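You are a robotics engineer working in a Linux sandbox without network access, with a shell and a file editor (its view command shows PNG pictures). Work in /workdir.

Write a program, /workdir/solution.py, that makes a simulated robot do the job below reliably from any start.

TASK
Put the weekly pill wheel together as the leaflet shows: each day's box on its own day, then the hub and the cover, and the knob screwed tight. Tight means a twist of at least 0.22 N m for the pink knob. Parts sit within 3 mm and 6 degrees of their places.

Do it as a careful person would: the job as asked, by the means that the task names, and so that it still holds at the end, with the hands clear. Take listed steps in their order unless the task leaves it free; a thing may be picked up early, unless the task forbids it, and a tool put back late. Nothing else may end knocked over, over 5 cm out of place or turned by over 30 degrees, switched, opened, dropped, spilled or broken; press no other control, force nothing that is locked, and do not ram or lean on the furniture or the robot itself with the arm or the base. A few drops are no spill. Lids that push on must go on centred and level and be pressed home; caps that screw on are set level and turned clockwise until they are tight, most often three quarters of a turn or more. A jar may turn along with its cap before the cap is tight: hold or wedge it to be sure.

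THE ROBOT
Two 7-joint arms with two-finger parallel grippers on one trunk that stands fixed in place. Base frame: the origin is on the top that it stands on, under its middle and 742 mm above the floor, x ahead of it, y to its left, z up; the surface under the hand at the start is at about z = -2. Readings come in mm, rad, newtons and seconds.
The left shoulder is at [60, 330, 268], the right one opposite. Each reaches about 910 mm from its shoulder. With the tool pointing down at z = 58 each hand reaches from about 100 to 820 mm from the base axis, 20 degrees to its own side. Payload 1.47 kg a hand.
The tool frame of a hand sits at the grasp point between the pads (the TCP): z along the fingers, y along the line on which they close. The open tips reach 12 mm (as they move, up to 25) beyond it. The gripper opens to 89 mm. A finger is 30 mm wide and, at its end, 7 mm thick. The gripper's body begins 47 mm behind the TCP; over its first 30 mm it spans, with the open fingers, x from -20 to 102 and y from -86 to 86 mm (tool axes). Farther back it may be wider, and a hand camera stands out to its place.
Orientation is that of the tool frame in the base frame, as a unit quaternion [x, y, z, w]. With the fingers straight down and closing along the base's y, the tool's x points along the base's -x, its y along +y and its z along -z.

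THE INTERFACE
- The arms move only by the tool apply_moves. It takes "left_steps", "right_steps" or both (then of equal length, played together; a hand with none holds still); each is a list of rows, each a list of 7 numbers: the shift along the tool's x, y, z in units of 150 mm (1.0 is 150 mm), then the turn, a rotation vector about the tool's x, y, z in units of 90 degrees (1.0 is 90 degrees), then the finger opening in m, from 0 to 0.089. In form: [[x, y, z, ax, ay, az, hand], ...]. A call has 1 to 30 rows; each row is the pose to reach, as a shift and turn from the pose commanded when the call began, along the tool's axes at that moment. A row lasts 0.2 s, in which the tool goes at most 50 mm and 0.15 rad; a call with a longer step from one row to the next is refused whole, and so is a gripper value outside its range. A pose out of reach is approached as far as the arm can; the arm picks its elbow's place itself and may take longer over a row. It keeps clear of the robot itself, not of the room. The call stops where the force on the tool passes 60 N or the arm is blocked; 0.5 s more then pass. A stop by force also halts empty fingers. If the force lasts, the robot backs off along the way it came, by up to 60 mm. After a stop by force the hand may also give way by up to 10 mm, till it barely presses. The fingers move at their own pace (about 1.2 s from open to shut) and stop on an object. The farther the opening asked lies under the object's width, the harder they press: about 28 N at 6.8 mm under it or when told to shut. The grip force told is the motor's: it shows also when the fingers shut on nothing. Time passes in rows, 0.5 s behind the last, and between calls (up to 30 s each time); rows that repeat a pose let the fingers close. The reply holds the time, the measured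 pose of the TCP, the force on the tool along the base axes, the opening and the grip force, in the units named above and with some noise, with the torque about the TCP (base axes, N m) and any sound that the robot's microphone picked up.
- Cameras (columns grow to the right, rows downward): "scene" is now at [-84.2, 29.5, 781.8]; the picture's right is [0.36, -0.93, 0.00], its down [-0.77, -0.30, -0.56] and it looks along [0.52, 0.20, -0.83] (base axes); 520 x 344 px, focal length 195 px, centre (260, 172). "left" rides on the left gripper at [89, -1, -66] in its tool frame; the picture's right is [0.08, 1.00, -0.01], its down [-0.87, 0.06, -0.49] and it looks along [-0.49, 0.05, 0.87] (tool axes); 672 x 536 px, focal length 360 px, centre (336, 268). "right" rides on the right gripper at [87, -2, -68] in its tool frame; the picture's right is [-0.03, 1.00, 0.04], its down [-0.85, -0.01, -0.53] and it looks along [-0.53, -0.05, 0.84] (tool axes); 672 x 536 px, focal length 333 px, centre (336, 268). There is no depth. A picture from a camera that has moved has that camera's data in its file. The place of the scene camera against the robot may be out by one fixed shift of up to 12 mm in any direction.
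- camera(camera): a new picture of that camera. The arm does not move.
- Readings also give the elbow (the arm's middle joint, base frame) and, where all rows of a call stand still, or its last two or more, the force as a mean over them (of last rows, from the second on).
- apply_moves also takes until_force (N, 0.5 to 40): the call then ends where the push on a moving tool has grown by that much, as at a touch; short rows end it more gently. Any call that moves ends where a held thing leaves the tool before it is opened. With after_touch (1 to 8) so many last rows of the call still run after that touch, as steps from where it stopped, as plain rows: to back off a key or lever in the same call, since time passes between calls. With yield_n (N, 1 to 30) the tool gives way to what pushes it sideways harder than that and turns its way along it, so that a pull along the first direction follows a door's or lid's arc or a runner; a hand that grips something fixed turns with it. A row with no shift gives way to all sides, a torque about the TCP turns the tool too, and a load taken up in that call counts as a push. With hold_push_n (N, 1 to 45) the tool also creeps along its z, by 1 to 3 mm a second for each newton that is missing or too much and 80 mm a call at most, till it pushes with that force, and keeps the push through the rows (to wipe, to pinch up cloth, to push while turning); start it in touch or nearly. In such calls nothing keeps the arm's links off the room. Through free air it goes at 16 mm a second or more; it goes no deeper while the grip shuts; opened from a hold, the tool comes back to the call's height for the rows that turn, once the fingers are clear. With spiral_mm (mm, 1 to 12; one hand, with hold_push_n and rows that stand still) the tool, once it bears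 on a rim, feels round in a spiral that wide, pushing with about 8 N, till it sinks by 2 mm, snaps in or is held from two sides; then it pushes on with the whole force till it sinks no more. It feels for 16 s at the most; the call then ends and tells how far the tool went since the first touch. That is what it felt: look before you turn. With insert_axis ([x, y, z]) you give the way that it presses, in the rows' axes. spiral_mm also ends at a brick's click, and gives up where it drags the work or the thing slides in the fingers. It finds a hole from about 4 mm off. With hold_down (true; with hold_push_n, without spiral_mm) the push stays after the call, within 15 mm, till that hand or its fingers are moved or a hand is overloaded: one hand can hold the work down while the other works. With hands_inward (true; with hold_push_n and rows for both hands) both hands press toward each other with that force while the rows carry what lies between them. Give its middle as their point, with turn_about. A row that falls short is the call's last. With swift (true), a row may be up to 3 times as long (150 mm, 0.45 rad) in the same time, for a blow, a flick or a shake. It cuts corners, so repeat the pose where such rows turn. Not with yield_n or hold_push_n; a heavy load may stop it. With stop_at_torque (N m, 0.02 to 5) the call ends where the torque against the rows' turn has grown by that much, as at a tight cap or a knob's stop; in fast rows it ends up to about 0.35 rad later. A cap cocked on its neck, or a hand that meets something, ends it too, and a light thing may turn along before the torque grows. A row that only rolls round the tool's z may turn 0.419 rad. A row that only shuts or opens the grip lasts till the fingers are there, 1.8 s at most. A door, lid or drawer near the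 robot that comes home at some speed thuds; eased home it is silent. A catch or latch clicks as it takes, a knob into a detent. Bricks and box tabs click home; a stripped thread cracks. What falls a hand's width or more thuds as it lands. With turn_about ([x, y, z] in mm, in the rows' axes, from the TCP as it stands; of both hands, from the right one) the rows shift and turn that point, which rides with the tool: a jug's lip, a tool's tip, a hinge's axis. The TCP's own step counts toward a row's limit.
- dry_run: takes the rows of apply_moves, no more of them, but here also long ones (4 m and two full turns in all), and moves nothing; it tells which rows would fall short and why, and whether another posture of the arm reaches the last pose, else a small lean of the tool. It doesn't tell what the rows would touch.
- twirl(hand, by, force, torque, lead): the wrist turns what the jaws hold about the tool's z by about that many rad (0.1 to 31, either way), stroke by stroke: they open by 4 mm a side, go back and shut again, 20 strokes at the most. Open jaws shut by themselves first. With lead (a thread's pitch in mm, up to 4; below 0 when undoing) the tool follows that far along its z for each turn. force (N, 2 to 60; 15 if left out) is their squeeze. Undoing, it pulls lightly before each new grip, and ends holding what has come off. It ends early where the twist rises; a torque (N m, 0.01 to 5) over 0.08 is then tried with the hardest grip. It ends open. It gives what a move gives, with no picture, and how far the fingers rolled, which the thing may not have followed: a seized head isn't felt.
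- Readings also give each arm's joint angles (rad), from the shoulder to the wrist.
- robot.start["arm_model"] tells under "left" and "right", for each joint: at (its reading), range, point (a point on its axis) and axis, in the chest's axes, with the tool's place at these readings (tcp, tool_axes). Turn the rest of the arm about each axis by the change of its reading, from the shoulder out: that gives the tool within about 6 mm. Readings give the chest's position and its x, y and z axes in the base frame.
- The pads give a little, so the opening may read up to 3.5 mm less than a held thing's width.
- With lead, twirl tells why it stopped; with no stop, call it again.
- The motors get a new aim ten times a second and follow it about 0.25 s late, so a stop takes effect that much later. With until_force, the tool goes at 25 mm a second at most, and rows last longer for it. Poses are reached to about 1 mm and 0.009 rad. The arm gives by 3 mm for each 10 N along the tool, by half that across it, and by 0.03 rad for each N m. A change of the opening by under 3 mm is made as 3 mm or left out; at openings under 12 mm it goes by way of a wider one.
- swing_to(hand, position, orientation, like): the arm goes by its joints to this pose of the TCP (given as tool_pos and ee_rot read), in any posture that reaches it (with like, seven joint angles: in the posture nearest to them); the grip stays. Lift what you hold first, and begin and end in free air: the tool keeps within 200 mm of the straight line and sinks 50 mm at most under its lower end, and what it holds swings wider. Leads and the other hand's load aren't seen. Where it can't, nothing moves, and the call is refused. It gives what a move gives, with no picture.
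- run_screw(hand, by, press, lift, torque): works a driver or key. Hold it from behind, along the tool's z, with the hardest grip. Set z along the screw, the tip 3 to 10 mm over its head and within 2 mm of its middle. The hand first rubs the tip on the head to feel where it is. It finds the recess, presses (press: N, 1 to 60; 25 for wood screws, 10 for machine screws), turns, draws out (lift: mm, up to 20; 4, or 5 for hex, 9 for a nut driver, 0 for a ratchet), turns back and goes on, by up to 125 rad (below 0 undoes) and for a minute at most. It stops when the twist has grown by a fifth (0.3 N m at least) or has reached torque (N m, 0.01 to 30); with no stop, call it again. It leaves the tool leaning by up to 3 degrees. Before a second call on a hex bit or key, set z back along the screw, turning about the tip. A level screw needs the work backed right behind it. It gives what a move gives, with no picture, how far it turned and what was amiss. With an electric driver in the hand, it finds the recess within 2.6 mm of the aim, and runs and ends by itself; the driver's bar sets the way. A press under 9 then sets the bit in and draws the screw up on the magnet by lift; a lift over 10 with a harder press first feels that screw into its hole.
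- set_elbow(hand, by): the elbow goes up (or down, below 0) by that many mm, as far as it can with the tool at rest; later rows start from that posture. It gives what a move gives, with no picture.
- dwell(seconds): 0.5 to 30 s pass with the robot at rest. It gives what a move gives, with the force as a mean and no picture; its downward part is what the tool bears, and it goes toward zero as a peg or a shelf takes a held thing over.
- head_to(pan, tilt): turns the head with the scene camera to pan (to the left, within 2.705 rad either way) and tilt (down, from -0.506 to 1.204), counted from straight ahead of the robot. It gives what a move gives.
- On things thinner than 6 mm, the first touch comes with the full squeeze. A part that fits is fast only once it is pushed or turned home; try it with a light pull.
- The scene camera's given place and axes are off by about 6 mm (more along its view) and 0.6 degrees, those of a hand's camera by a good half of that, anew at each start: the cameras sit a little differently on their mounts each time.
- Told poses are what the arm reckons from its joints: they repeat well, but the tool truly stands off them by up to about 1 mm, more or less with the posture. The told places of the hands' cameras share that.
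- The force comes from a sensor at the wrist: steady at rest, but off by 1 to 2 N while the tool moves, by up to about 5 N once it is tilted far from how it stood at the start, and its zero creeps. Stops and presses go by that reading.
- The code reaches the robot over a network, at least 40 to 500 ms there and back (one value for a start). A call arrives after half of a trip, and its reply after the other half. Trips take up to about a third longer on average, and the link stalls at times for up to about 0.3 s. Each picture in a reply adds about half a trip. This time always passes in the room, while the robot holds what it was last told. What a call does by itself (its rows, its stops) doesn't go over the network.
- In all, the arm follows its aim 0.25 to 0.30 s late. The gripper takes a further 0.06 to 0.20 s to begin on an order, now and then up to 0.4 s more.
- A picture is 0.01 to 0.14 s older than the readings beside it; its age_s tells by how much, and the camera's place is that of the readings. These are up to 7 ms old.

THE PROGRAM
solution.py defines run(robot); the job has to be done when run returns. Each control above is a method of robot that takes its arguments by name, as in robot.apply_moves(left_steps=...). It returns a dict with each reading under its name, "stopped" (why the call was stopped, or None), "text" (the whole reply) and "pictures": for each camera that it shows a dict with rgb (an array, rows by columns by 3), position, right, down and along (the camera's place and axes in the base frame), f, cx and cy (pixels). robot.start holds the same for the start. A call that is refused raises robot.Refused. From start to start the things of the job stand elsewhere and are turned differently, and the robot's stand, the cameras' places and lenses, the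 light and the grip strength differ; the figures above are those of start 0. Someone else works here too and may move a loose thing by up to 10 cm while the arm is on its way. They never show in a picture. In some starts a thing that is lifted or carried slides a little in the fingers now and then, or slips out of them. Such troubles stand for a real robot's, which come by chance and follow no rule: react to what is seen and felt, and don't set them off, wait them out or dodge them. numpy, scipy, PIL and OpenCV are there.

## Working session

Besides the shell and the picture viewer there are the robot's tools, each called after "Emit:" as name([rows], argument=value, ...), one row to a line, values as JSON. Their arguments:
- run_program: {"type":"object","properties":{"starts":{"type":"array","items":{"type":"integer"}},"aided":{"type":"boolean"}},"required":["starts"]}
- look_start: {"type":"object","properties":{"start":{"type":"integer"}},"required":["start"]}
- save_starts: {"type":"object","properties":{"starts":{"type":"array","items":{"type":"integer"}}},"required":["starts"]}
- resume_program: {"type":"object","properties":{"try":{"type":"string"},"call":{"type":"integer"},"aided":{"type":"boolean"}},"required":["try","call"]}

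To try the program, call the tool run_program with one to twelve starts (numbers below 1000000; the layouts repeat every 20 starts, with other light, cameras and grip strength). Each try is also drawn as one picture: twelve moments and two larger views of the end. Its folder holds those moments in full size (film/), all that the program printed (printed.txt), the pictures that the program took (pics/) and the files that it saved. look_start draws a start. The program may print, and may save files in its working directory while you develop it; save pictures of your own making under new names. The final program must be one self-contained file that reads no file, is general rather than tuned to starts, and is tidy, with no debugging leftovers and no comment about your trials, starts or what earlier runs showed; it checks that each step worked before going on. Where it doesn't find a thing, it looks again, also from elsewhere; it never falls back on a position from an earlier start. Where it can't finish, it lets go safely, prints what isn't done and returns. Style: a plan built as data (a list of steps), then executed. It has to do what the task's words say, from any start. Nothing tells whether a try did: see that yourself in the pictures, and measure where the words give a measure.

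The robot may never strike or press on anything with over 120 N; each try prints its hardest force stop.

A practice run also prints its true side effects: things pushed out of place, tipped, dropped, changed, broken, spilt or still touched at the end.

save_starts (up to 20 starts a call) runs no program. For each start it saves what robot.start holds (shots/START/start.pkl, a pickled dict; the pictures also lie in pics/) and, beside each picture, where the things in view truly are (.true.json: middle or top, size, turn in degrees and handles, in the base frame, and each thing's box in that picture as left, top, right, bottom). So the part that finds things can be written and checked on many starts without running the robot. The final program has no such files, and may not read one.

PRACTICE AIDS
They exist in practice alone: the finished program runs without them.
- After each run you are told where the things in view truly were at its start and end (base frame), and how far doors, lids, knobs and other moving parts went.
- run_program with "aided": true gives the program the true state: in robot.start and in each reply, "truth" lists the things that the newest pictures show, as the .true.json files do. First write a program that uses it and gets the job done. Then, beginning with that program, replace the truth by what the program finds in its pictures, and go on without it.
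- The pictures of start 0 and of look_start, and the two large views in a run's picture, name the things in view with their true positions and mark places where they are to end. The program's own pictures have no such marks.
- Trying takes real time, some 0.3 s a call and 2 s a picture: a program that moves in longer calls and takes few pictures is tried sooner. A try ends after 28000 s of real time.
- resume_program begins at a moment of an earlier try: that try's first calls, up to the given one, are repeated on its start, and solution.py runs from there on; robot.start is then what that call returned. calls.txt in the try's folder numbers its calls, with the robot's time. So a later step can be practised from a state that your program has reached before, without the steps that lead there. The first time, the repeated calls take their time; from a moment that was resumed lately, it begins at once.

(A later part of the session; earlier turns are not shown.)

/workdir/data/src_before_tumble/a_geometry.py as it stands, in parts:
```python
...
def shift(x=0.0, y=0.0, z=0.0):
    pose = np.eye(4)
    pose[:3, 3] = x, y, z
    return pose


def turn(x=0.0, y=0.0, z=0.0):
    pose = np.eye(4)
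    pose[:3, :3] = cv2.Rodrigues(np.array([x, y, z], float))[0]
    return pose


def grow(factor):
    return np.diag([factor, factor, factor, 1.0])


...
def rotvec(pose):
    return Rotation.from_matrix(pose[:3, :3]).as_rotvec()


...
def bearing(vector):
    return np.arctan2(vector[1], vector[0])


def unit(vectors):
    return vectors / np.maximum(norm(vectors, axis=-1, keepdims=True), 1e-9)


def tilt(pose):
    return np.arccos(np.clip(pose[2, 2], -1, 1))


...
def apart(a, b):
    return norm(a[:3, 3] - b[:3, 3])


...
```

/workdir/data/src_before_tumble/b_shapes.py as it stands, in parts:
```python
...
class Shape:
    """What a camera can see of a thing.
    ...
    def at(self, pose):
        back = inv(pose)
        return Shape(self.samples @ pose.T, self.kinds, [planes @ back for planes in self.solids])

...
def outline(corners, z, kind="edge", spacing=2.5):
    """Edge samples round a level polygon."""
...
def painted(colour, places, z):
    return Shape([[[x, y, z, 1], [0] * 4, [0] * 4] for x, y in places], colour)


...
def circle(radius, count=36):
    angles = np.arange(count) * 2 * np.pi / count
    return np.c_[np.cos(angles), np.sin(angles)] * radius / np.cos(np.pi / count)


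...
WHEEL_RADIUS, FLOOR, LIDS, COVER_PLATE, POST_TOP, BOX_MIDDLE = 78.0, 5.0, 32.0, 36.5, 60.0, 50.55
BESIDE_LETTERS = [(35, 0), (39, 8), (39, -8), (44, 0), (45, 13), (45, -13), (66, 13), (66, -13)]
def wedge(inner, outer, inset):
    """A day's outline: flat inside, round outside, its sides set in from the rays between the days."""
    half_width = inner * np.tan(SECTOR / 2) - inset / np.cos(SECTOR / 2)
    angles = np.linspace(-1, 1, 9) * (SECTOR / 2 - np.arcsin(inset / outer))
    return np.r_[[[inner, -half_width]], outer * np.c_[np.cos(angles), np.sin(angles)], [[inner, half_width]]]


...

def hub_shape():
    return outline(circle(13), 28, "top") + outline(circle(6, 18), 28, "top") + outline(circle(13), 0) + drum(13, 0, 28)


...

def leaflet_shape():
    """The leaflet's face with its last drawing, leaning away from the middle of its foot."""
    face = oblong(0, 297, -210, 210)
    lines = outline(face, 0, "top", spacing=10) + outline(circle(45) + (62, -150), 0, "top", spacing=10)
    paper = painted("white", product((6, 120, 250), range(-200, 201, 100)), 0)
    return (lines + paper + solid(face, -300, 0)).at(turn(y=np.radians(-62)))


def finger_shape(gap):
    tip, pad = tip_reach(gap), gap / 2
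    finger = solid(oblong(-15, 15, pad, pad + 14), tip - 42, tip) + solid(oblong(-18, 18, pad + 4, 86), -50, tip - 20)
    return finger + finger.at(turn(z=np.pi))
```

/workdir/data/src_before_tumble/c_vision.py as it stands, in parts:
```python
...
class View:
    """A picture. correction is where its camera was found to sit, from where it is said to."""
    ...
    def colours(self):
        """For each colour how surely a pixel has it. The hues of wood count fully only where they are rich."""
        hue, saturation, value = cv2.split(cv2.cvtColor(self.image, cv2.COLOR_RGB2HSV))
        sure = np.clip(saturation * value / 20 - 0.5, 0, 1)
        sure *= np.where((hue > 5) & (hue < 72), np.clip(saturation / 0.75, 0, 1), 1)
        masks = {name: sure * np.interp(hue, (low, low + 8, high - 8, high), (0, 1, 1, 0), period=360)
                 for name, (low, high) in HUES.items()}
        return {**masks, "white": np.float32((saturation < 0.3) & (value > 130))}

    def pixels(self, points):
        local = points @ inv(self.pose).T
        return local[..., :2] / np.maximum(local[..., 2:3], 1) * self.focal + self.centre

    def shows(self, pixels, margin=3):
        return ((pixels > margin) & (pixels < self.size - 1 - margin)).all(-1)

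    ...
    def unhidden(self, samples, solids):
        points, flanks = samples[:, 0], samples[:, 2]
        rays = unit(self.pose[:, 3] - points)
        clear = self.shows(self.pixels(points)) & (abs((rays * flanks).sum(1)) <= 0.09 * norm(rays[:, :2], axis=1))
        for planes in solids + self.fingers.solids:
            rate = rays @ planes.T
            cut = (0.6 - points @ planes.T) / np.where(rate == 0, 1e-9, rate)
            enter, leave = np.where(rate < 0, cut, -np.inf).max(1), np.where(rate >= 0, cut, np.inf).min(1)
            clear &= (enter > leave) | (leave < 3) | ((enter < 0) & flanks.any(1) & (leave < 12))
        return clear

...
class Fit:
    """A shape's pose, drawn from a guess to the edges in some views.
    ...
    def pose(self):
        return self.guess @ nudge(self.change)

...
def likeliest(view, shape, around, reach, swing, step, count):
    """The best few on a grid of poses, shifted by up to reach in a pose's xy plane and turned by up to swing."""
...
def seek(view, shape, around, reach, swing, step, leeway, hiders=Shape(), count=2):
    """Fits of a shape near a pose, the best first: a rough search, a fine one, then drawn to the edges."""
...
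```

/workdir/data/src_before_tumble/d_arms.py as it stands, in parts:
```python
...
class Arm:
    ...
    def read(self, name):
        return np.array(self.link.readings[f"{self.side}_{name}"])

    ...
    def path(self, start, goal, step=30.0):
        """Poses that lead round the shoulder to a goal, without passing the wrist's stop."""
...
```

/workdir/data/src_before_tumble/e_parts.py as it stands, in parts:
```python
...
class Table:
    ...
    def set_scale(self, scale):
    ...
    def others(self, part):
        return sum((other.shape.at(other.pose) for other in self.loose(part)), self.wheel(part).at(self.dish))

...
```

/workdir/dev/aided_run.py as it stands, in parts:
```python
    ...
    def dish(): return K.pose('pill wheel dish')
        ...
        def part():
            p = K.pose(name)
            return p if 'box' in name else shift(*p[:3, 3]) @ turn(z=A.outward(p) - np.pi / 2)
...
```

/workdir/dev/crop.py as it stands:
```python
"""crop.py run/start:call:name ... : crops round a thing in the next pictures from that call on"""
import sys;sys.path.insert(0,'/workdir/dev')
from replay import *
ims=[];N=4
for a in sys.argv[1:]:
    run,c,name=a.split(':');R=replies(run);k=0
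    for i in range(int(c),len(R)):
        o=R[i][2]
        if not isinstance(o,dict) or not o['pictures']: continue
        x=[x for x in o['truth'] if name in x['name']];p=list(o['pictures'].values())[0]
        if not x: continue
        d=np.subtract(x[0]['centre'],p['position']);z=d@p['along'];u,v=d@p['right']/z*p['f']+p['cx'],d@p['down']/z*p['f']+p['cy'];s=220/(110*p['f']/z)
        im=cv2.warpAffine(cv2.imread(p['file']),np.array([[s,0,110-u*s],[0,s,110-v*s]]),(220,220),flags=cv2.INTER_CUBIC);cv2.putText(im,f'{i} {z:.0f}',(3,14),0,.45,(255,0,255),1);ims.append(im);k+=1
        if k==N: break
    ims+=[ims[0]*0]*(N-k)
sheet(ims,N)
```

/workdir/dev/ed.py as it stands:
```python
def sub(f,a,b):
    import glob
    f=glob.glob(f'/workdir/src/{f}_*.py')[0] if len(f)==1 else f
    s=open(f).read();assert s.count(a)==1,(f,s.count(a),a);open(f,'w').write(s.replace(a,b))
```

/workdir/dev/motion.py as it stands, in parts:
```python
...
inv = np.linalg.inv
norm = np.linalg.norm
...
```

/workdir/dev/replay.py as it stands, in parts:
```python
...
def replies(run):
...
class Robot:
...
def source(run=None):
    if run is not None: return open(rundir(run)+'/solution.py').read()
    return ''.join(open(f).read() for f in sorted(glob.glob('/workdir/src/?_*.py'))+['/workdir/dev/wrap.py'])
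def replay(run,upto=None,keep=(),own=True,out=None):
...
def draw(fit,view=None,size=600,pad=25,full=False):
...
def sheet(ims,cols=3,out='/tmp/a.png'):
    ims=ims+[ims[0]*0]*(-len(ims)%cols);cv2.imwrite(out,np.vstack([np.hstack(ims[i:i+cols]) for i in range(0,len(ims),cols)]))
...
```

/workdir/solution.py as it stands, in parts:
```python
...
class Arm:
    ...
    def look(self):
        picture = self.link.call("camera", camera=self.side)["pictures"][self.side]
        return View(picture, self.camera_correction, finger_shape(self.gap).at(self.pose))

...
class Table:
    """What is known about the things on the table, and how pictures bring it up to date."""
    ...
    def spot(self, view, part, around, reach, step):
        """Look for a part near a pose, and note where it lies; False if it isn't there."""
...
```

View /workdir/runs/049_start300/film.png

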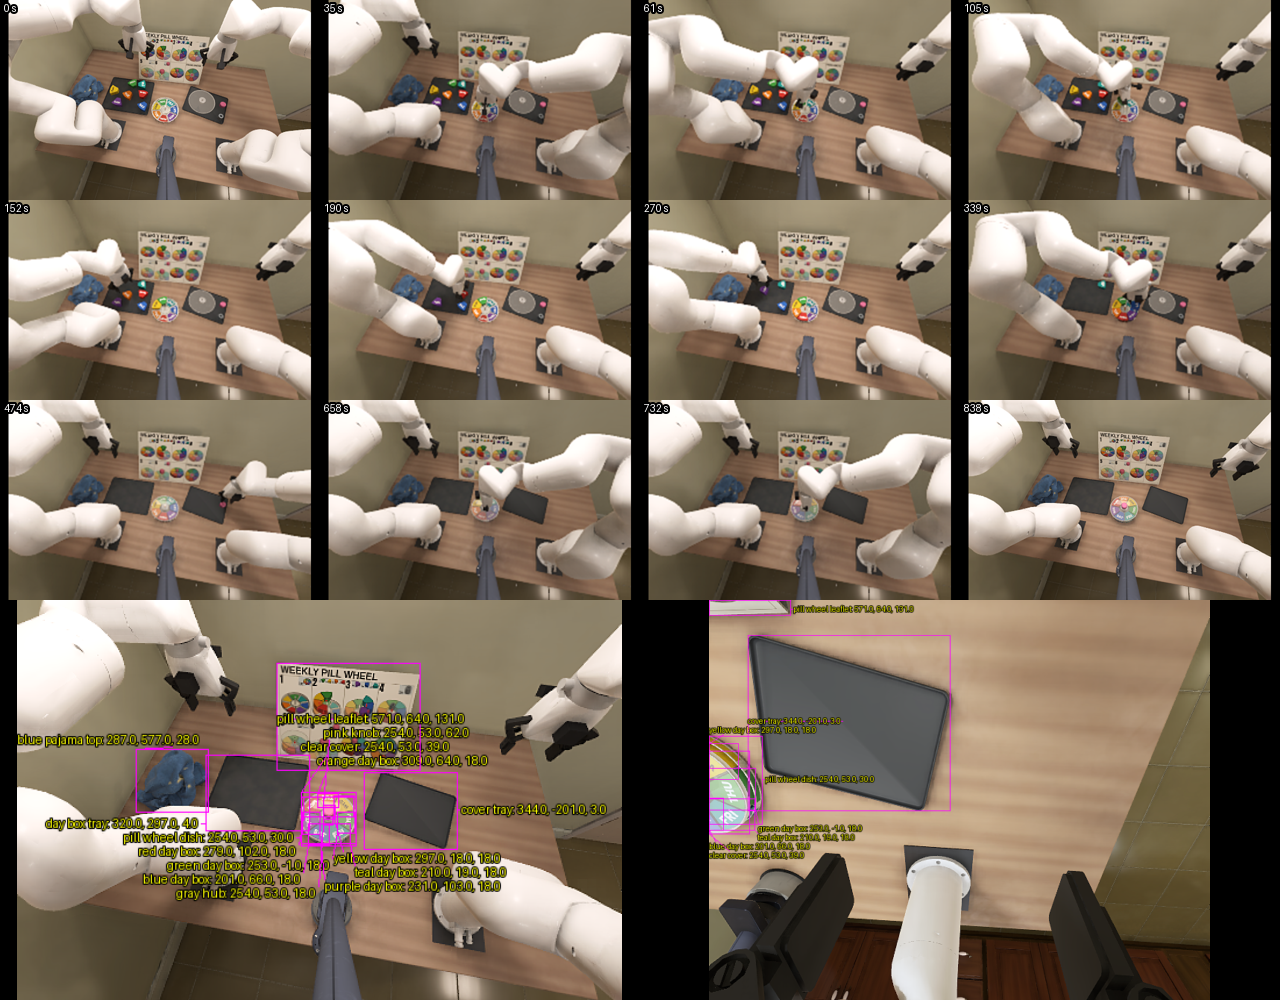

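```bash
cd /workdir && ls runs/049_start300; grep -n -B3 -A6 "left the tool" runs/049_start300/calls.txt | cut -c1-220 | head -50
```

```text
calls.txt
film
film.png
pics
printed.txt
solution.py
```

```bash
cd /workdir && python - <<'E'
import glob,json,cv2,numpy as np
ims=[]
for d in sorted(glob.glob('shots/*'))[:30:3]:
    p=sorted(glob.glob(d+'/pics/*scene*.png'))[0];x=json.load(open(p[:-4]+'.true.json'));x=x if isinstance(x,list) else x['things']
    t=[t for t in x if 'leaflet' in t['name']][0];k=[k for k in t if 'box' in k][0];l,tp,r,b=map(int,t[k])
    im=cv2.resize(cv2.imread(p)[max(tp,0):b,max(l,0):r],(300,220),interpolation=cv2.INTER_CUBIC);cv2.putText(im,d[6:],(3,14),0,.5,(255,0,255),1);ims.append(im)
ims+=[ims[0]*0]*(-len(ims)%4)
cv2.imwrite('/tmp/a.png',np.vstack([np.hstack(ims[i:i+4]) for i in range(0,len(ims),4)]))
E
ls shots | tr '\n' ' '; sed -n 1,8p runs/049_start300/calls.txt | cut -c1-200; ls runs/049_start300/pics | wc -l
```

```text
0 1 10 1003 11 12 13 14 15 16 17 18 19 2 20 21 22 23 3 36 4 40 41 5 55512 6 7 8 9 1 0.1 s camera
2 3.5 s apply_moves
3 5.1 s apply_moves
4 8.5 s swing_to
5 12.1 s swing_to
6 14.4 s swing_to
7 14.4 s camera
8 20.6 s swing_to
160
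```

View /tmp/a.png

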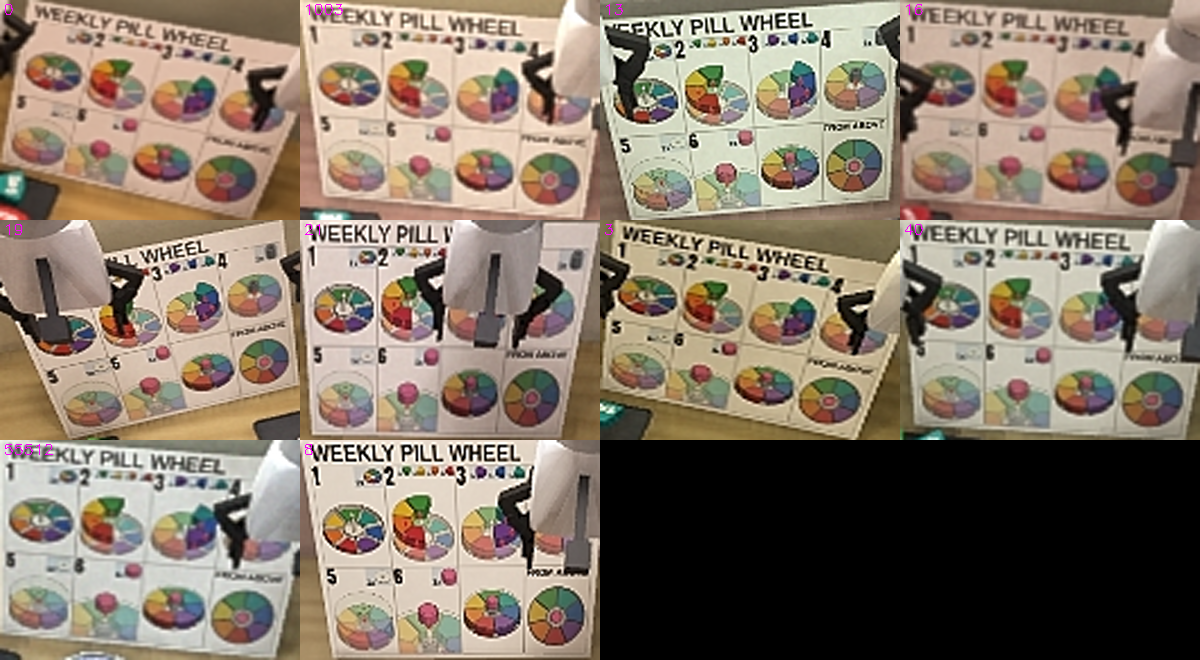

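```bash
cd /workdir && python - <<'E'
import sys;sys.path.insert(0,'dev')
from replay import *
R=replies('48/206')
print([x for x in R[216][2]['truth'] if 'red' in x['name']])
for run,c,name in [('48/206',40,'green'),('48/206',213,'red'),('48/201',41,'green'),('48/201',221,'purple'),('48/200',42,'green'),('48/204',44,'green'),('48/204',327,'red')]:
    R=replies(run);out=[]
    for i in range(c,min(c+60,len(R))):
        o=R[i][2]
        if not isinstance(o,dict) or not o['pictures']: continue
        x=[x for x in o['truth'] if name in x['name']];k,p=list(o['pictures'].items())[0]
        if x: out.append(f"{i}{k[0]}:{np.linalg.norm(np.subtract(x[0]['centre'],p['position'])):.0f}/{x[0]['tilt']}")
    print(run,name,*out[:14])
E
python dev/crop.py 48/206:44:green 48/206:213:red 48/201:221:purple 48/204:327:red 48/204:47:green
```

```text
[{'name': 'red day box', 'centre': [321.0, 135.0, 22.0], 'size': [62.0, 47.0, 27.0], 'yaw': -53.0, 'tilt': 90, 'foot_top_z': [-2.0, 46.0]}]
48/206 green 44l:372/180 46l:421/180 49l:168/180 57l:131/179 60l:132/180 64l:132/180 70l:222/180 72l:507/180 75l:197/180 78l:507/180 80l:507/180 83l:326/180 93l:413/180 95l:508/180
48/206 red 217l:384/90 219l:434/90 221l:427/90 223l:385/90 225l:279/90 229r:559/90 231r:625/90 233r:408/90 235r:431/90 237r:408/90 240l:435/90 242l:428/90 244l:384/90 246l:280/90
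48/201 green 45l:540/170 47l:474/170 50l:162/170 58l:127/179 61l:127/179 64l:127/179 66l:126/179 70l:126/179 76l:218/180 78l:427/180 81l:280/180 91l:359/180 93l:427/180 95l:426/180
48/201 purple 225l:351/90 227l:421/90 229l:430/90 231l:351/90 234l:164/90 237l:420/90 239l:430/90 242l:152/90 244l:157/90 252l:352/90 255l:132/90 259l:153/90 262l:420/90 264l:428/90
48/200 green 46l:365/47 48l:392/47 50l:385/47 52l:366/47 54l:258/47 58r:559/47 60r:644/47 62r:400/47 64r:454/47 68l:252/47 70l:234/47 78l:365/47 81l:173/47 84l:392/47
48/204 green 49l:448/0 51l:391/0 53l:390/0 56l:140/0 59l:390/0 61l:390/0 64l:142/0 67l:391/0 69l:391/0 72l:151/0 75l:391/0 77l:389/0 80l:154/0 83l:391/0
48/204 red 331l:457/90 333l:443/90 335l:375/90 337l:456/90 339l:294/90 343r:670/90 347l:353/90 350l:444/90 352l:375/90 354l:457/90 356l:294/90 359r:671/90 363l:359/90 366l:444/90
```

View /tmp/a.png

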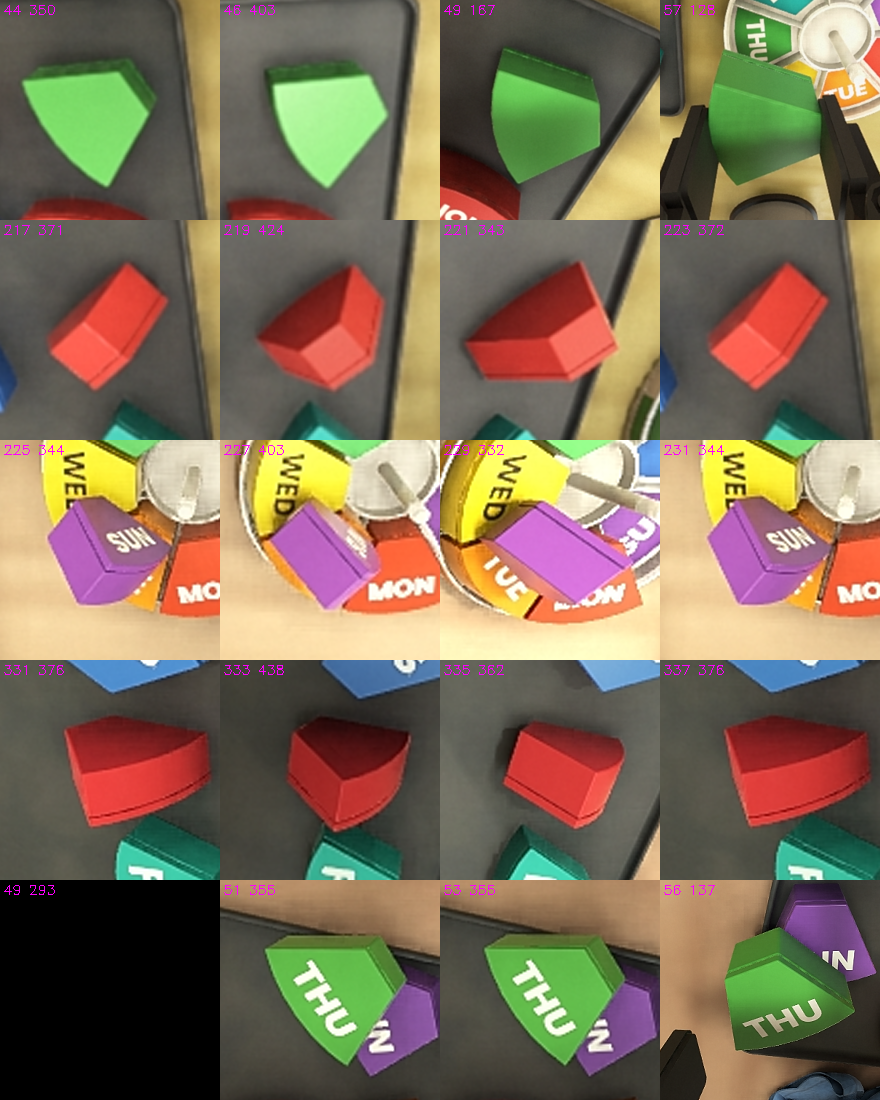

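```bash
cd /workdir && cat > dev/tumble_data.py <<'E'
"""collects (view, part, around, reach, table state) of every Table.spot call in some tries"""
import sys,copy;sys.path.insert(0,'/workdir/dev')
from replay import *
for run in sys.argv[1:]:
    out=[];ns={};exec(compile(source(run),'solution.py','exec'),ns);G=ns['_G'];G.out=io.StringIO()
    rb=Robot(run,None);spot=ns['Table'].spot;look=ns['Arm'].look;last={}
    def l2(s):
        v=look(s);last.update(corr=s.camera_correction.copy(),gap=s.gap,tool=s.pose,pic=rb.all[rb.i][2]['pictures'][s.side],truth=rb.all[rb.i][2]['truth']);return v
    def s2(s,view,part,around,reach,step):
        state=dict(scale=s.scale,dish=s.dish.copy(),leaflet=s.leaflet_pose.copy(),parts=[(copy.copy(p.pose),copy.copy(p.in_dish)) for p in s.parts])
        r=spot(s,view,part,around,reach,step)
        out.append(dict(run=run,n=G.n,name=part.name,around=around,reach=reach,step=step,found=r,pose=copy.copy(part.pose),true=G.T.get(ns['_tn'](part.name)),**state,**last));return r
    ns['Table'].spot=s2;ns['Arm'].look=l2
    try: ns['run'](rb)
    except Stop: pass
    pickle.dump(out,open(f'/workdir/data/spots_{run.replace("/","_")}.pkl','wb'));print(run,len(out),rb.i,len(rb.all))
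E
(python dev/tumble_data.py 48/200 48/201 47/105 47/109 47/110 47/111 47/112 > /tmp/t1.txt 2>&1 &  python dev/tumble_data.py 48/204 48/206 47/114 47/115 47/117 47/118 47/119 > /tmp/t2.txt 2>&1; wait); cat /tmp/t1.txt /tmp/t2.txt
```

```text
Still running in the background as job /tmp/bash_jobs.1000/0d903c178154 (pid 8199).
```

```bash
cd /workdir && cat > dev/tum.py <<'E'
import sys,time;sys.path.insert(0,'/workdir/dev')
from replay import *
exec(''.join(open(f).read() for f in sorted(glob.glob('/workdir/src/?_*.py'))))
np.set_printoptions(suppress=True,precision=2,linewidth=200)
def load(pat): return [x for f in sorted(glob.glob(f'/workdir/data/spots_{pat}.pkl')) for x in pickle.load(open(f,'rb'))]
def setup(x):
    t=Table();t.set_scale(x['scale']);t.dish=x['dish']
    for p,(a,b) in zip(t.parts,x['parts']): p.pose,p.in_dish=a,b
    v=View({**x['pic'],'rgb':cv2.imread(x['pic']['file'])[...,::-1].copy()},x['corr'],finger_shape(x['gap']).at(x['tool']))
    return t,v,[p for p in t.parts if p.name==x['name']][0]
def err(x,p,pose):
    return f"tilt {np.degrees(tilt(pose)):3.0f}/{x['true']['tilt']:3d} err {((pose@shift(z=p.height/2))[:3,3]-x['true']['centre']).round()}"
E
python - <<'E'
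exec(open('/workdir/dev/ed.py').read())
print(open('/workdir/dev/ed.py').read())
E
```

```text
def sub(f,a,b):
    import glob
    f=glob.glob(f'/workdir/src/{f}_*.py')[0] if len(f)==1 else f
    s=open(f).read();assert s.count(a)==1,(f,s.count(a),a);open(f,'w').write(s.replace(a,b))
```

```bash
cd /workdir && cat /tmp/t1.txt /tmp/t2.txt | tr '\n' ';'; python - <<'E'
exec(open('/workdir/dev/ed.py').read())
sub('b','''def hub_shape():''','''def box_marks(colour):
    """What tells a box's faces apart: the letters on the lid, the seam under it, and the plain bottom."""
    corners, letters = wedge(27.6, 73.5, 1.9), list(product((54, 59), range(-12, 13, 6)))
    lid = painted("print", letters, 27) + outline(corners, 23)
    return lid + painted("plain", letters, 0) + painted(colour, BESIDE_LETTERS, 0) + outline(corners, 12, colour, 10)


def hub_shape():''')
sub('b','''def leaflet_shape():''','''def knob_marks():
    return outline(circle(4, 12), 0) + painted("pink", circle(11, 8), 0) + painted("pink", circle(16, 16), 9)


def leaflet_shape():''')
sub('c','''        return {**masks, "white": np.float32((saturation < 0.3) & (value > 130))}''','''        plain = 1 / (1 + cv2.GaussianBlur(np.square(self.slopes).sum((0, 3)), (0, 0), 1.5) / 150)
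        return {**masks, "white": np.float32((saturation < 0.3) & (value > 130)), "plain": plain, "print": 1 - plain}''')
sub('c','''        points, flanks = samples[:, 0], samples[:, 2]
        rays = unit(self.pose[:, 3] - points)
        clear = self.shows(self.pixels(points)) & (abs((rays * flanks).sum(1)) <= 0.09 * norm(rays[:, :2], axis=1))''','''        points, directions, flanks = samples.swapaxes(0, 1)
        rays = unit(self.pose[:, 3] - points)
        aslant = norm(np.cross(rays[:, :3], unit(directions)[:, :3]), axis=1)
        clear = self.shows(self.pixels(points)) & (abs((rays * flanks).sum(1)) <= 0.09 * aslant)''')
E
tail -12 src/c_vision.py
cat >> src/c_vision.py <<'E'
def seek_any_way_up(view, shape, place, hiders):
    """Fits of a shape with its origin near a place, for one side after another turned to the camera."""
    ray = unit(view.pose[:3, 3] - place[:3, 3])
    facing = shift(*place[:3, 3]) @ turn(z=bearing(ray)) @ turn(y=np.arccos(ray[2]))
    for index, height in enumerate(np.linspace(-1, 1, 60)):
        side = turn(y=np.arccos(height)) @ turn(z=2.4 * index)
        there = shape.at(facing @ side)
        shown = view.unhidden(there.samples, there.solids)
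        edge = np.isin(shape.kinds, Shape.EDGES)
        if sum(shown & edge) > 30:
            face = Shape(shape.samples[shown], np.where(edge, "top", shape.kinds)[shown]).at(side)
            for guess in likeliest(view, face, facing, 15, np.pi, 3, 1):
                yield Fit([view], shape, guess @ side, (12, 12, 12, 0.2, 0.2, 0.2), hiders)


E
cat > dev/tum1.py <<'E'
exec(open('/workdir/dev/tum.py').read())
seen=set();ims=[]
for x in load(sys.argv[1]):
    key=(x['run'],x['name'],tuple(np.round(x['pic']['position'],-1)),x['true'] and x['true']['tilt'])
    if not x['true'] or key in seen or not (x['true']['tilt']>10 or x['true']['foot_top_z'][0]>x['dish'][2,3]+20): continue
    seen.add(key);t,v,p=setup(x);t0=time.time()
    if not v.shows(v.pixels(np.r_[x['true']['centre'],1]),20): continue
    mid=shift(z=p.height/2);shape=(p.shape+box_marks(p.colour).at(grow(p.scale)@shift(-BOX_MIDDLE))).at(inv(mid))
    up=seek(v,p.shape,x['around'],x['reach'],p.swing,x['step'],t.LYING,t.others(p),count=4)
    fits=sorted(seek_any_way_up(v,shape,up[0].pose@mid,t.others(p)),key=lambda f:-f.score)
    if not fits: continue
    f=fits[0];g=next(g for g in fits if norm(rotvec(inv(g.pose)@f.pose))>.3)
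    print(x['run'],x['n'],x['name'][:3],f"d{apart(v.pose,f.pose):.0f} up {up[0].support:.2f}/{up[0].colour:.2f} {err(x,p,up[0].pose)[13:]} | {f.support:.2f}/{f.colour:.2f}",err(x,p,f.pose@inv(mid)),'n',sum(norm(rotvec(inv(g.pose)@f.pose))<.15 for g in fits),f'| 2nd {g.support:.2f}/{g.colour:.2f} {np.degrees(norm(rotvec(inv(g.pose)@f.pose))):.0f} {time.time()-t0:.0f}s',flush=True)
    ims.append(draw(f,v,200,12))
sheet(ims,7,sys.argv[2])
E
export OMP_NUM_THREADS=1; python dev/tum1.py '48_20[01]' /tmp/a.png > /tmp/t1.txt 2>&1 & python dev/tum1.py '48_20[46]' /tmp/b.png > /tmp/t2.txt 2>&1; wait; cat /tmp/t1.txt /tmp/t2.txt
```

```text
install green box: the green box slipped out of the fingers;install green box: the fingers missed the green box;install green box: the green box is not to be seen;install green box: the green box is not to be seen;install green box: the green box is not where it was seen;install green box: the green box is not where it was seen;not done: install green box, install yellow box, install orange box, install red box, install purple box, install blue box, install teal box, install hub, install cover, screw_on, tighten, inspect;48/200 314 370 371;install green box: the green box slipped out of the fingers;install yellow box: the yellow box slipped out of the fingers;install orange box: the orange box slipped out of the fingers;install red box: the red box slipped out of the fingers;install purple box: the purple box slipped out of the fingers;install purple box: the fingers missed the purple box;install purple box: the purple box is not where it was seen;install purple box: the purple box is not where it was seen;install purple box: the purple box is not where it was seen;install purple box: the purple box is not where it was seen;not done: install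 purple box, install blue box, install teal box, install hub, install cover, screw_on, tighten, inspect;48/201 159 448 449;install hub: the hub could not be carried to its place;knob tightened with 0.37 N m;the pill wheel is put together;47/105 25 470 471;knob tightened with 0.43 N m;the pill wheel is put together;47/109 22 421 422;knob tightened with 0.43 N m;inspect: cover not seated;the pill wheel is put together;47/110 23 425 426;knob tightened with 0.34 N m;the pill wheel is put together;47/111 23 439 440;install orange box: the fingers met something on the way to the orange box;knob tightened with 0.35 N m;the pill wheel is put together;47/112 24 429 430;install green box: the green box slipped out of the fingers;install green box: the green box is not where it was seen;install green box: the green box is not where it was seen;install green box: the green box does not go into its seat;install yellow box: the yellow box slipped out of the fingers;install orange box: the orange box slipped out of the fingers;install red box: the red box slipped out of the fingers;install red box: the red box is not to be seen;install red box: the red box is not to be seen;install red box: the red box is not to be seen;install red box: the red box is not to be seen;install red box: the red box is not to be seen;not done: install red box, install purple box, install blue box, install teal box, install hub, install cover, screw_on, tighten, inspect;48/204 327 591 592;install green box: the green box slipped out of the fingers;install yellow box: the yellow box slipped out of the fingers;install orange box: the orange box slipped out of the fingers;install red box: the red box slipped out of the fingers;install red box: the red box is not to be seen;install red box: the red box is not to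 be seen;install red box: the red box is not to be seen;install red box: the red box is not to be seen;install red box: the red box is not to be seen;not done: install red box, install purple box, install blue box, install teal box, install hub, install cover, screw_on, tighten, inspect;48/206 152 317 318;knob tightened with 0.33 N m;the pill wheel is put together;47/114 22 416 417;knob tightened with 0.45 N m;the pill wheel is put together;47/115 22 400 401;knob tightened with 0.47 N m;the pill wheel is put together;47/117 23 439 440;knob tightened with 0.43 N m;the pill wheel is put together;47/118 23 505 506;calibrate right: the views of the dish do not agree;knob tightened with 0.34 N m;the pill wheel is put together;47/119 23 470 471;    return chosen


def seek(view, shape, around, reach, swing, step, leeway, hiders=Shape(), count=2):
    """Fits of a shape near a pose, the best first: a rough search, a fine one, then drawn to the edges."""
    fine = min(step / 2, 2.5 * apart(view.pose, around) / view.focal)
    guesses = [around]
    for rough in likeliest(view, shape, around, reach, swing, step, count):
        guesses += likeliest(view, shape, rough, step, min(swing, 0.12), fine, 1)
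    return sorted((Fit([view], shape, guess, leeway, hiders) for guess in guesses), key=lambda fit: -fit.score)


48/200 48 gre d454 up 0.50/0.86 err [-79. -94. -11.] | 0.65/0.99 tilt 127/ 47 err [-72. -99. -16.] n 1 | 2nd 0.63/0.94 139 6s
48/200 50 gre d459 up 0.61/0.97 err [-78. -83. -11.] | 0.59/0.70 tilt  86/ 47 err [-85. -96.  -4.] n 1 | 2nd 0.47/0.83 145 5s
48/200 52 gre d381 up 0.53/1.00 err [ -75. -112.  -11.] | 0.66/0.95 tilt  27/ 47 err [ -84. -110.  -16.] n 1 | 2nd 0.52/1.00 116 6s
48/200 54 gre d296 up 0.63/1.00 err [-86. -97. -16.] | 0.61/0.95 tilt  14/ 47 err [-80. -97.  -8.] n 1 | 2nd 0.55/1.00 143 6s
48/200 62 gre d396 up 0.70/1.00 err [ -77. -116.  -16.] | 0.67/0.82 tilt  50/ 47 err [ -84. -109.  -16.] n 1 | 2nd 0.48/1.00 90 6s
48/200 68 gre d176 up 0.68/0.78 err [ -84. -118.  -15.] | 0.60/0.79 tilt  11/ 47 err [ -83. -117.  -21.] n 1 | 2nd 0.45/1.00 100 5s
48/200 70 gre d161 up 0.71/0.67 err [ -82. -115.  -15.] | 0.60/0.79 tilt  45/ 47 err [ -88. -114.  -13.] n 1 | 2nd 0.56/0.80 79 4s
48/200 91 gre d174 up 0.40/1.00 err [  7. -24.  29.] | 0.52/0.86 tilt  21/ 47 err [  6. -20.  18.] n 1 | 2nd 0.52/0.78 26 5s
48/200 114 gre d168 up 0.51/0.78 err [ -87. -124.  -13.] | 0.49/1.00 tilt 130/ 47 err [ -84. -121.  -14.] n 1 | 2nd 0.57/0.79 167 4s
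48/200 124 gre d157 up 0.42/1.00 err [ 11. -28.  32.] | 0.55/0.80 tilt 157/ 47 err [ 16. -22.  34.] n 1 | 2nd 0.49/0.89 168 4s
48/200 177 gre d174 up 0.41/1.00 err [  7. -24.  30.] | 0.51/0.86 tilt  22/ 47 err [  5. -20.  17.] n 1 | 2nd 0.53/0.78 29 5s
48/200 219 gre d152 up 0.43/1.00 err [ 12. -28.  32.] | 0.52/0.84 tilt  18/ 47 err [ 15. -29.  34.] n 2 | 2nd 0.45/0.85 43 5s
48/200 258 gre d384 up 0.62/1.00 err [ -79. -116.  -15.] | 0.75/0.86 tilt  45/ 47 err [ -83. -117.   -5.] n 1 | 2nd 0.70/0.92 29 5s
48/201 47 gre d473 up 0.88/1.00 err [-1.  1. -2.] | 0.78/1.00 tilt 171/170 err [ 0. -0.  1.] n 2 | 2nd 0.61/0.99 31 6s
48/201 50 gre d162 up 0.93/1.00 err [-0. -0. -1.] | 0.85/1.00 tilt 169/170 err [-0. -0.  1.] n 2 | 2nd 0.50/0.94 34 6s
48/201 227 pur d475 up 0.72/1.00 err [ 14. -74. -38.] | 0.78/0.91 tilt  59/ 90 err [ 13. -91. -29.] n 1 | 2nd 0.76/0.81 132 5s
48/201 229 pur d388 up 0.04/0.11 err [-71. 285. -37.] | 0.13/0.45 tilt 101/ 90 err [-84. 290. -28.] n 1 | 2nd 0.15/0.40 129 6s
48/201 231 pur d375 up 0.69/0.91 err [ 15. -81. -31.] | 0.81/0.95 tilt  12/ 90 err [ 10. -83. -34.] n 2 | 2nd 0.69/0.79 27 5s
48/201 234 pur d164 up 0.43/0.89 err [-1. -3. -5.] | 0.82/1.00 tilt  89/ 90 err [-1.  0.  1.] n 1 | 2nd 0.65/0.89 124 4s
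48/201 242 pur d154 up 0.58/0.67 err [-14. -10. -25.] | 0.56/1.00 tilt  84/ 90 err [ 1. -6. -5.] n 1 | 2nd 0.53/0.88 147 4s
48/201 244 pur d158 up 0.53/0.68 err [-12.  -7. -25.] | 0.66/0.91 tilt  91/ 90 err [-4. -5. -8.] n 1 | 2nd 0.61/0.96 43 4s
48/201 255 pur d139 up 0.55/0.89 err [ -7. -11. -27.] | 0.60/1.00 tilt  88/ 90 err [-2. -4. -4.] n 1 | 2nd 0.57/1.00 131 5s
48/201 259 pur d170 up 0.42/0.89 err [  5.  -3. -28.] | 0.58/1.00 tilt  91/ 90 err [  6.  10. -12.] n 1 | 2nd 0.54/0.98 40 5s
48/201 267 pur d146 up 0.34/1.00 err [ -9.  -3. -37.] | 0.58/1.00 tilt  90/ 90 err [ -6.  -7. -12.] n 1 | 2nd 0.55/1.00 146 4s
48/201 281 pur d169 up 0.41/0.89 err [-5.  2. -6.] | 0.87/0.67 tilt  90/ 90 err [-1.  1.  0.] n 2 | 2nd 0.49/1.00 172 4s
48/201 291 pur d148 up 0.44/0.78 err [-13. -16. -27.] | 0.62/0.80 tilt  94/ 90 err [ -9.  -6. -13.] n 1 | 2nd 0.57/0.77 154 4s
48/201 296 pur d480 up 0.68/1.00 err [ 18. -79. -37.] | 0.78/0.84 tilt  23/ 90 err [ 12. -86. -40.] n 2 | 2nd 0.66/0.90 126 5s
48/201 302 pur d349 up 0.51/0.80 err [ 15. -82. -36.] | 0.77/1.00 tilt  58/ 90 err [   0. -101.  -42.] n 1 | 2nd 0.64/1.00 143 5s
48/201 319 pur d180 up 0.39/0.95 err [-13.  11. -19.] | 0.49/1.00 tilt 127/ 90 err [-26.  27. -13.] n 1 | 2nd 0.47/1.00 168 5s
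48/201 329 pur d171 up 0.33/0.47 err [ -7.   2. -35.] | 0.58/0.83 tilt  77/ 90 err [ 10. -15. -26.] n 1 | 2nd 0.35/1.00 96 4s
48/201 339 pur d142 up 0.40/0.89 err [  1.  -4. -29.] | 0.73/0.89 tilt  90/ 90 err [-1. -2. -2.] n 1 | 2nd 0.52/1.00 164 4s
48/201 345 pur d184 up 0.39/0.96 err [-4.  5. -4.] | 0.45/1.00 tilt  66/ 90 err [-20.  14.  -3.] n 1 | 2nd 0.45/0.89 180 4s
48/201 367 pur d157 up 0.00/0.00 err [-11.  -5. -37.] | 0.51/1.00 tilt  89/ 90 err [ -9.  -3. -24.] n 1 | 2nd 0.62/0.80 178 4s
48/201 388 pur d445 up 0.58/1.00 err [-10.  -4. -38.] | 0.68/0.90 tilt  81/ 90 err [ -2. -14.  -9.] n 1 | 2nd 0.68/0.88 179 5s
48/201 391 pur d158 up 0.00/0.00 err [ -9.  -3. -40.] | 0.53/1.00 tilt  89/ 90 err [  1.   3. -21.] n 1 | 2nd 0.53/0.99 52 4s
48/201 413 pur d165 up 0.07/0.17 err [-24.   8. -37.] | 0.47/0.87 tilt 149/ 90 err [ -8.  -9. -35.] n 1 | 2nd 0.40/1.00 147 4s
48/201 421 pur d148 up 0.08/0.50 err [ -7.   3. -38.] | 0.64/0.88 tilt  89/ 90 err [-3. -4. -6.] n 1 | 2nd 0.55/1.00 115 4s
48/204 51 gre d458 up 0.65/1.00 err [ -83. -264.  -29.] | 0.66/0.96 tilt  31/  0 err [ -89. -270.  -32.] n 1 | 2nd 0.63/0.89 133 5s
48/204 56 gre d168 up 0.53/1.00 err [ -7.  21. -20.] | 0.51/0.90 tilt  25/  0 err [ -9.  20. -20.] n 1 | 2nd 0.43/1.00 151 5s
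48/204 64 gre d168 up 0.54/1.00 err [ -7.  18. -21.] | 0.50/0.94 tilt  28/  0 err [-10.  17. -21.] n 1 | 2nd 0.42/1.00 177 6s
48/204 72 gre d176 up 0.26/1.00 err [  5.  14. -21.] | 0.43/1.00 tilt 145/  0 err [  7.  -7. -29.] n 1 | 2nd 0.41/1.00 179 5s
48/204 80 gre d172 up 0.35/1.00 err [  7.  -3. -26.] | 0.50/0.93 tilt 137/  0 err [  8.  -6. -18.] n 1 | 2nd 0.51/0.88 176 5s
48/204 94 gre d194 up 0.44/1.00 err [-17.  -2. -22.] | 0.42/1.00 tilt 115/  0 err [ -8. -14. -45.] n 1 | 2nd 0.44/0.90 167 5s
48/204 112 gre d175 up 0.24/0.97 err [  3.  14. -23.] | 0.50/1.00 tilt 146/  0 err [  9.  -5. -28.] n 1 | 2nd 0.44/1.00 171 5s
48/204 120 gre d167 up 0.53/1.00 err [ -7.  20. -19.] | 0.73/1.00 tilt 136/  0 err [-15.   6. -30.] n 1 | 2nd 0.52/0.90 166 6s
48/204 126 gre d151 up 0.50/1.00 err [ -6.   1. -12.] | 0.62/0.91 tilt   4/  0 err [-1. -2. -2.] n 1 | 2nd 0.40/1.00 133 5s
48/204 142 gre d157 up 0.43/1.00 err [  4.  17. -20.] | 0.48/1.00 tilt 152/  0 err [  6.   3. -15.] n 1 | 2nd 0.45/0.89 170 5s
48/204 147 gre d455 up 0.64/1.00 err [ -84. -264.  -31.] | 0.61/0.96 tilt  20/  0 err [ -86. -268.  -29.] n 1 | 2nd 0.60/0.96 17 6s
48/204 162 gre d167 up 0.90/1.00 err [ 0. -0. -0.] | 0.83/0.91 tilt   0/  0 err [ 0. -0. -0.] n 1 | 2nd 0.54/0.78 42 5s
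48/204 218 gre d173 up 0.90/1.00 err [-0.  0.  0.] | 0.82/0.93 tilt   1/  0 err [-0.  0.  0.] n 2 | 2nd 0.48/1.00 109 5s
48/204 255 yel d436 up 0.89/1.00 err [-1.  0. -2.] | 0.75/0.92 tilt  16/ 16 err [-0.  0. -0.] n 2 | 2nd 0.62/0.95 161 6s
48/204 258 yel d164 up 0.92/1.00 err [-1. -0. -0.] | 0.88/0.92 tilt  16/ 16 err [-1. -0. -0.] n 2 | 2nd 0.56/0.98 18 5s
48/204 294 ora d442 up 0.72/0.98 err [-1. -0. -4.] | 0.90/0.92 tilt  20/ 21 err [ 1.  0. -0.] n 2 | 2nd 0.62/0.95 37 7s
48/204 297 ora d165 up 0.66/0.92 err [ 0. -1.  0.] | 0.92/0.91 tilt  20/ 21 err [-0. -1. -0.] n 1 | 2nd 0.59/0.92 154 6s
48/204 333 red d442 up 0.41/1.00 err [-7.  2. -9.] | 0.67/0.97 tilt  88/ 90 err [ 1.  1. -0.] n 2 | 2nd 0.53/0.97 118 7s
48/204 335 red d370 up 0.38/1.00 err [ -0.  -4. -10.] | 0.82/0.92 tilt  88/ 90 err [2. 1. 6.] n 1 | 2nd 0.68/1.00 120 6s
48/204 337 red d443 up 0.72/0.76 err [ -62. -179.   -8.] | 0.81/0.99 tilt  57/ 90 err [ -75. -160.  -11.] n 1 | 2nd 0.73/0.98 116 5s
48/204 339 red d292 up 0.37/1.00 err [ 2.  2. -4.] | 0.63/0.97 tilt  91/ 90 err [ 1. -0. -0.] n 1 | 2nd 0.51/0.97 130 6s
48/204 347 red d167 up 0.36/0.52 err [ -57. -221.   23.] | 0.62/0.65 tilt 120/ 90 err [ -60. -210.   24.] n 1 | 2nd 0.47/0.80 132 4s
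48/204 350 red d440 up 0.42/1.00 err [-5.  1. -6.] | 0.68/0.97 tilt  89/ 90 err [ 3. -0.  2.] n 2 | 2nd 0.55/0.95 129 7s
48/204 363 red d162 up 0.34/0.43 err [ -54. -225.   27.] | 0.52/0.80 tilt 109/ 90 err [ -67. -220.   31.] n 1 | 2nd 0.43/0.85 43 4s
48/204 390 red d450 up 0.77/0.69 err [ -62. -177.   -9.] | 0.77/0.96 tilt  56/ 90 err [ -85. -170.  -15.] n 1 | 2nd 0.72/0.99 136 5s
48/204 431 red d160 up 0.36/0.50 err [ -58. -218.   21.] | 0.51/0.80 tilt 110/ 90 err [ -72. -213.   23.] n 1 | 2nd 0.54/0.71 104 4s
48/204 456 red d368 up 0.35/1.00 err [ 3.  2. -3.] | 0.81/0.93 tilt  88/ 90 err [3. 1. 8.] n 1 | 2nd 0.66/1.00 120 6s
48/204 515 red d167 up 0.38/0.47 err [ -57. -220.   23.] | 0.52/0.77 tilt 110/ 90 err [ -66. -211.   17.] n 1 | 2nd 0.53/0.68 62 4s
48/204 564 red d292 up 0.37/1.00 err [ 2.  1. -2.] | 0.64/0.95 tilt  91/ 90 err [ 1. -0. -0.] n 1 | 2nd 0.50/0.97 130 6s
48/204 571 red d164 up 0.39/0.40 err [ -53. -224.   27.] | 0.49/0.75 tilt 111/ 90 err [ -70. -218.   27.] n 1 | 2nd 0.49/0.67 144 4s
48/206 46 gre d412 up 0.86/1.00 err [ 1. -1.  1.] | 0.77/0.99 tilt 178/180 err [ 2. -0.  2.] n 4 | 2nd 0.64/0.82 50 6s
48/206 49 gre d162 up 0.79/1.00 err [-2. -2. -2.] | 0.79/0.99 tilt 178/180 err [-1. -2. -1.] n 4 | 2nd 0.56/0.93 46 6s
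48/206 152 ora d553 up 0.56/0.66 err [ -90. -104.   -6.] | 0.88/0.86 tilt  48/ 20 err [-106. -103.   -4.] n 1 | 2nd 0.82/0.71 132 6s
48/206 157 ora d149 up 0.53/0.84 err [-107. -118.   -8.] | 0.66/0.97 tilt 114/ 20 err [ -98. -119.   -4.] n 1 | 2nd 0.65/0.88 177 5s
48/206 160 ora d550 up 0.57/0.60 err [ -89. -103.   -5.] | 0.86/0.75 tilt  48/ 20 err [-103. -105.   -2.] n 1 | 2nd 0.78/0.79 102 6s
48/206 165 ora d157 up 0.58/0.77 err [ -97. -118.   -3.] | 0.64/0.79 tilt  23/ 20 err [-103. -112.  -10.] n 1 | 2nd 0.52/0.84 59 5s
48/206 171 ora d159 up 0.67/0.73 err [ -92. -113.   -8.] | 0.53/1.00 tilt 116/ 20 err [ -96. -115.   -7.] n 1 | 2nd 0.65/0.79 159 5s
48/206 176 ora d563 up 0.37/0.62 err [-345.  333.   -6.] | 0.54/0.63 tilt  91/ 20 err [-342.  323.   -3.] n 1 | 2nd 0.49/0.67 39 6s
48/206 178 ora d372 up 0.66/1.00 err [-1.  0. -2.] | 0.75/0.92 tilt  20/ 20 err [ 0. -1.  1.] n 2 | 2nd 0.72/0.90 30 6s
48/206 181 ora d157 up 0.77/1.00 err [-1. -0. -1.] | 0.71/0.90 tilt  22/ 20 err [-0. -1.  0.] n 1 | 2nd 0.69/0.82 35 5s
48/206 219 red d548 up 0.55/0.82 err [ -54. -188.  -11.] | 0.71/0.67 tilt  55/ 90 err [ -52. -215.  -14.] n 1 | 2nd 0.71/0.66 134 6s
48/206 221 red d424 up 0.44/0.90 err [-1. -4. -9.] | 0.75/0.96 tilt  90/ 90 err [ 1. -2. -2.] n 2 | 2nd 0.59/1.00 149 7s
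48/206 223 red d418 up 0.64/0.91 err [ -56. -199.  -11.] | 0.69/0.84 tilt  69/ 90 err [ -61. -215.   -7.] n 1 | 2nd 0.68/0.82 137 6s
48/206 225 red d286 up 0.50/0.89 err [ 5. -9. -4.] | 0.53/0.91 tilt  91/ 90 err [ -2.  -2. -12.] n 1 | 2nd 0.60/0.78 97 6s
48/206 229 red d469 up 0.56/0.86 err [ -57. -215.  -11.] | 0.67/0.78 tilt  37/ 90 err [ -55. -218.    9.] n 1 | 2nd 0.69/0.74 21 6s
48/206 233 red d397 up 0.68/0.83 err [ -55. -203.   -9.] | 0.71/0.80 tilt  22/ 90 err [ -57. -204.    2.] n 1 | 2nd 0.58/0.92 129 6s
48/206 253 red d398 up 0.70/0.85 err [ -55. -203.   -9.] | 0.60/0.89 tilt  83/ 90 err [ -57. -214.    2.] n 1 | 2nd 0.69/0.77 122 6s
```

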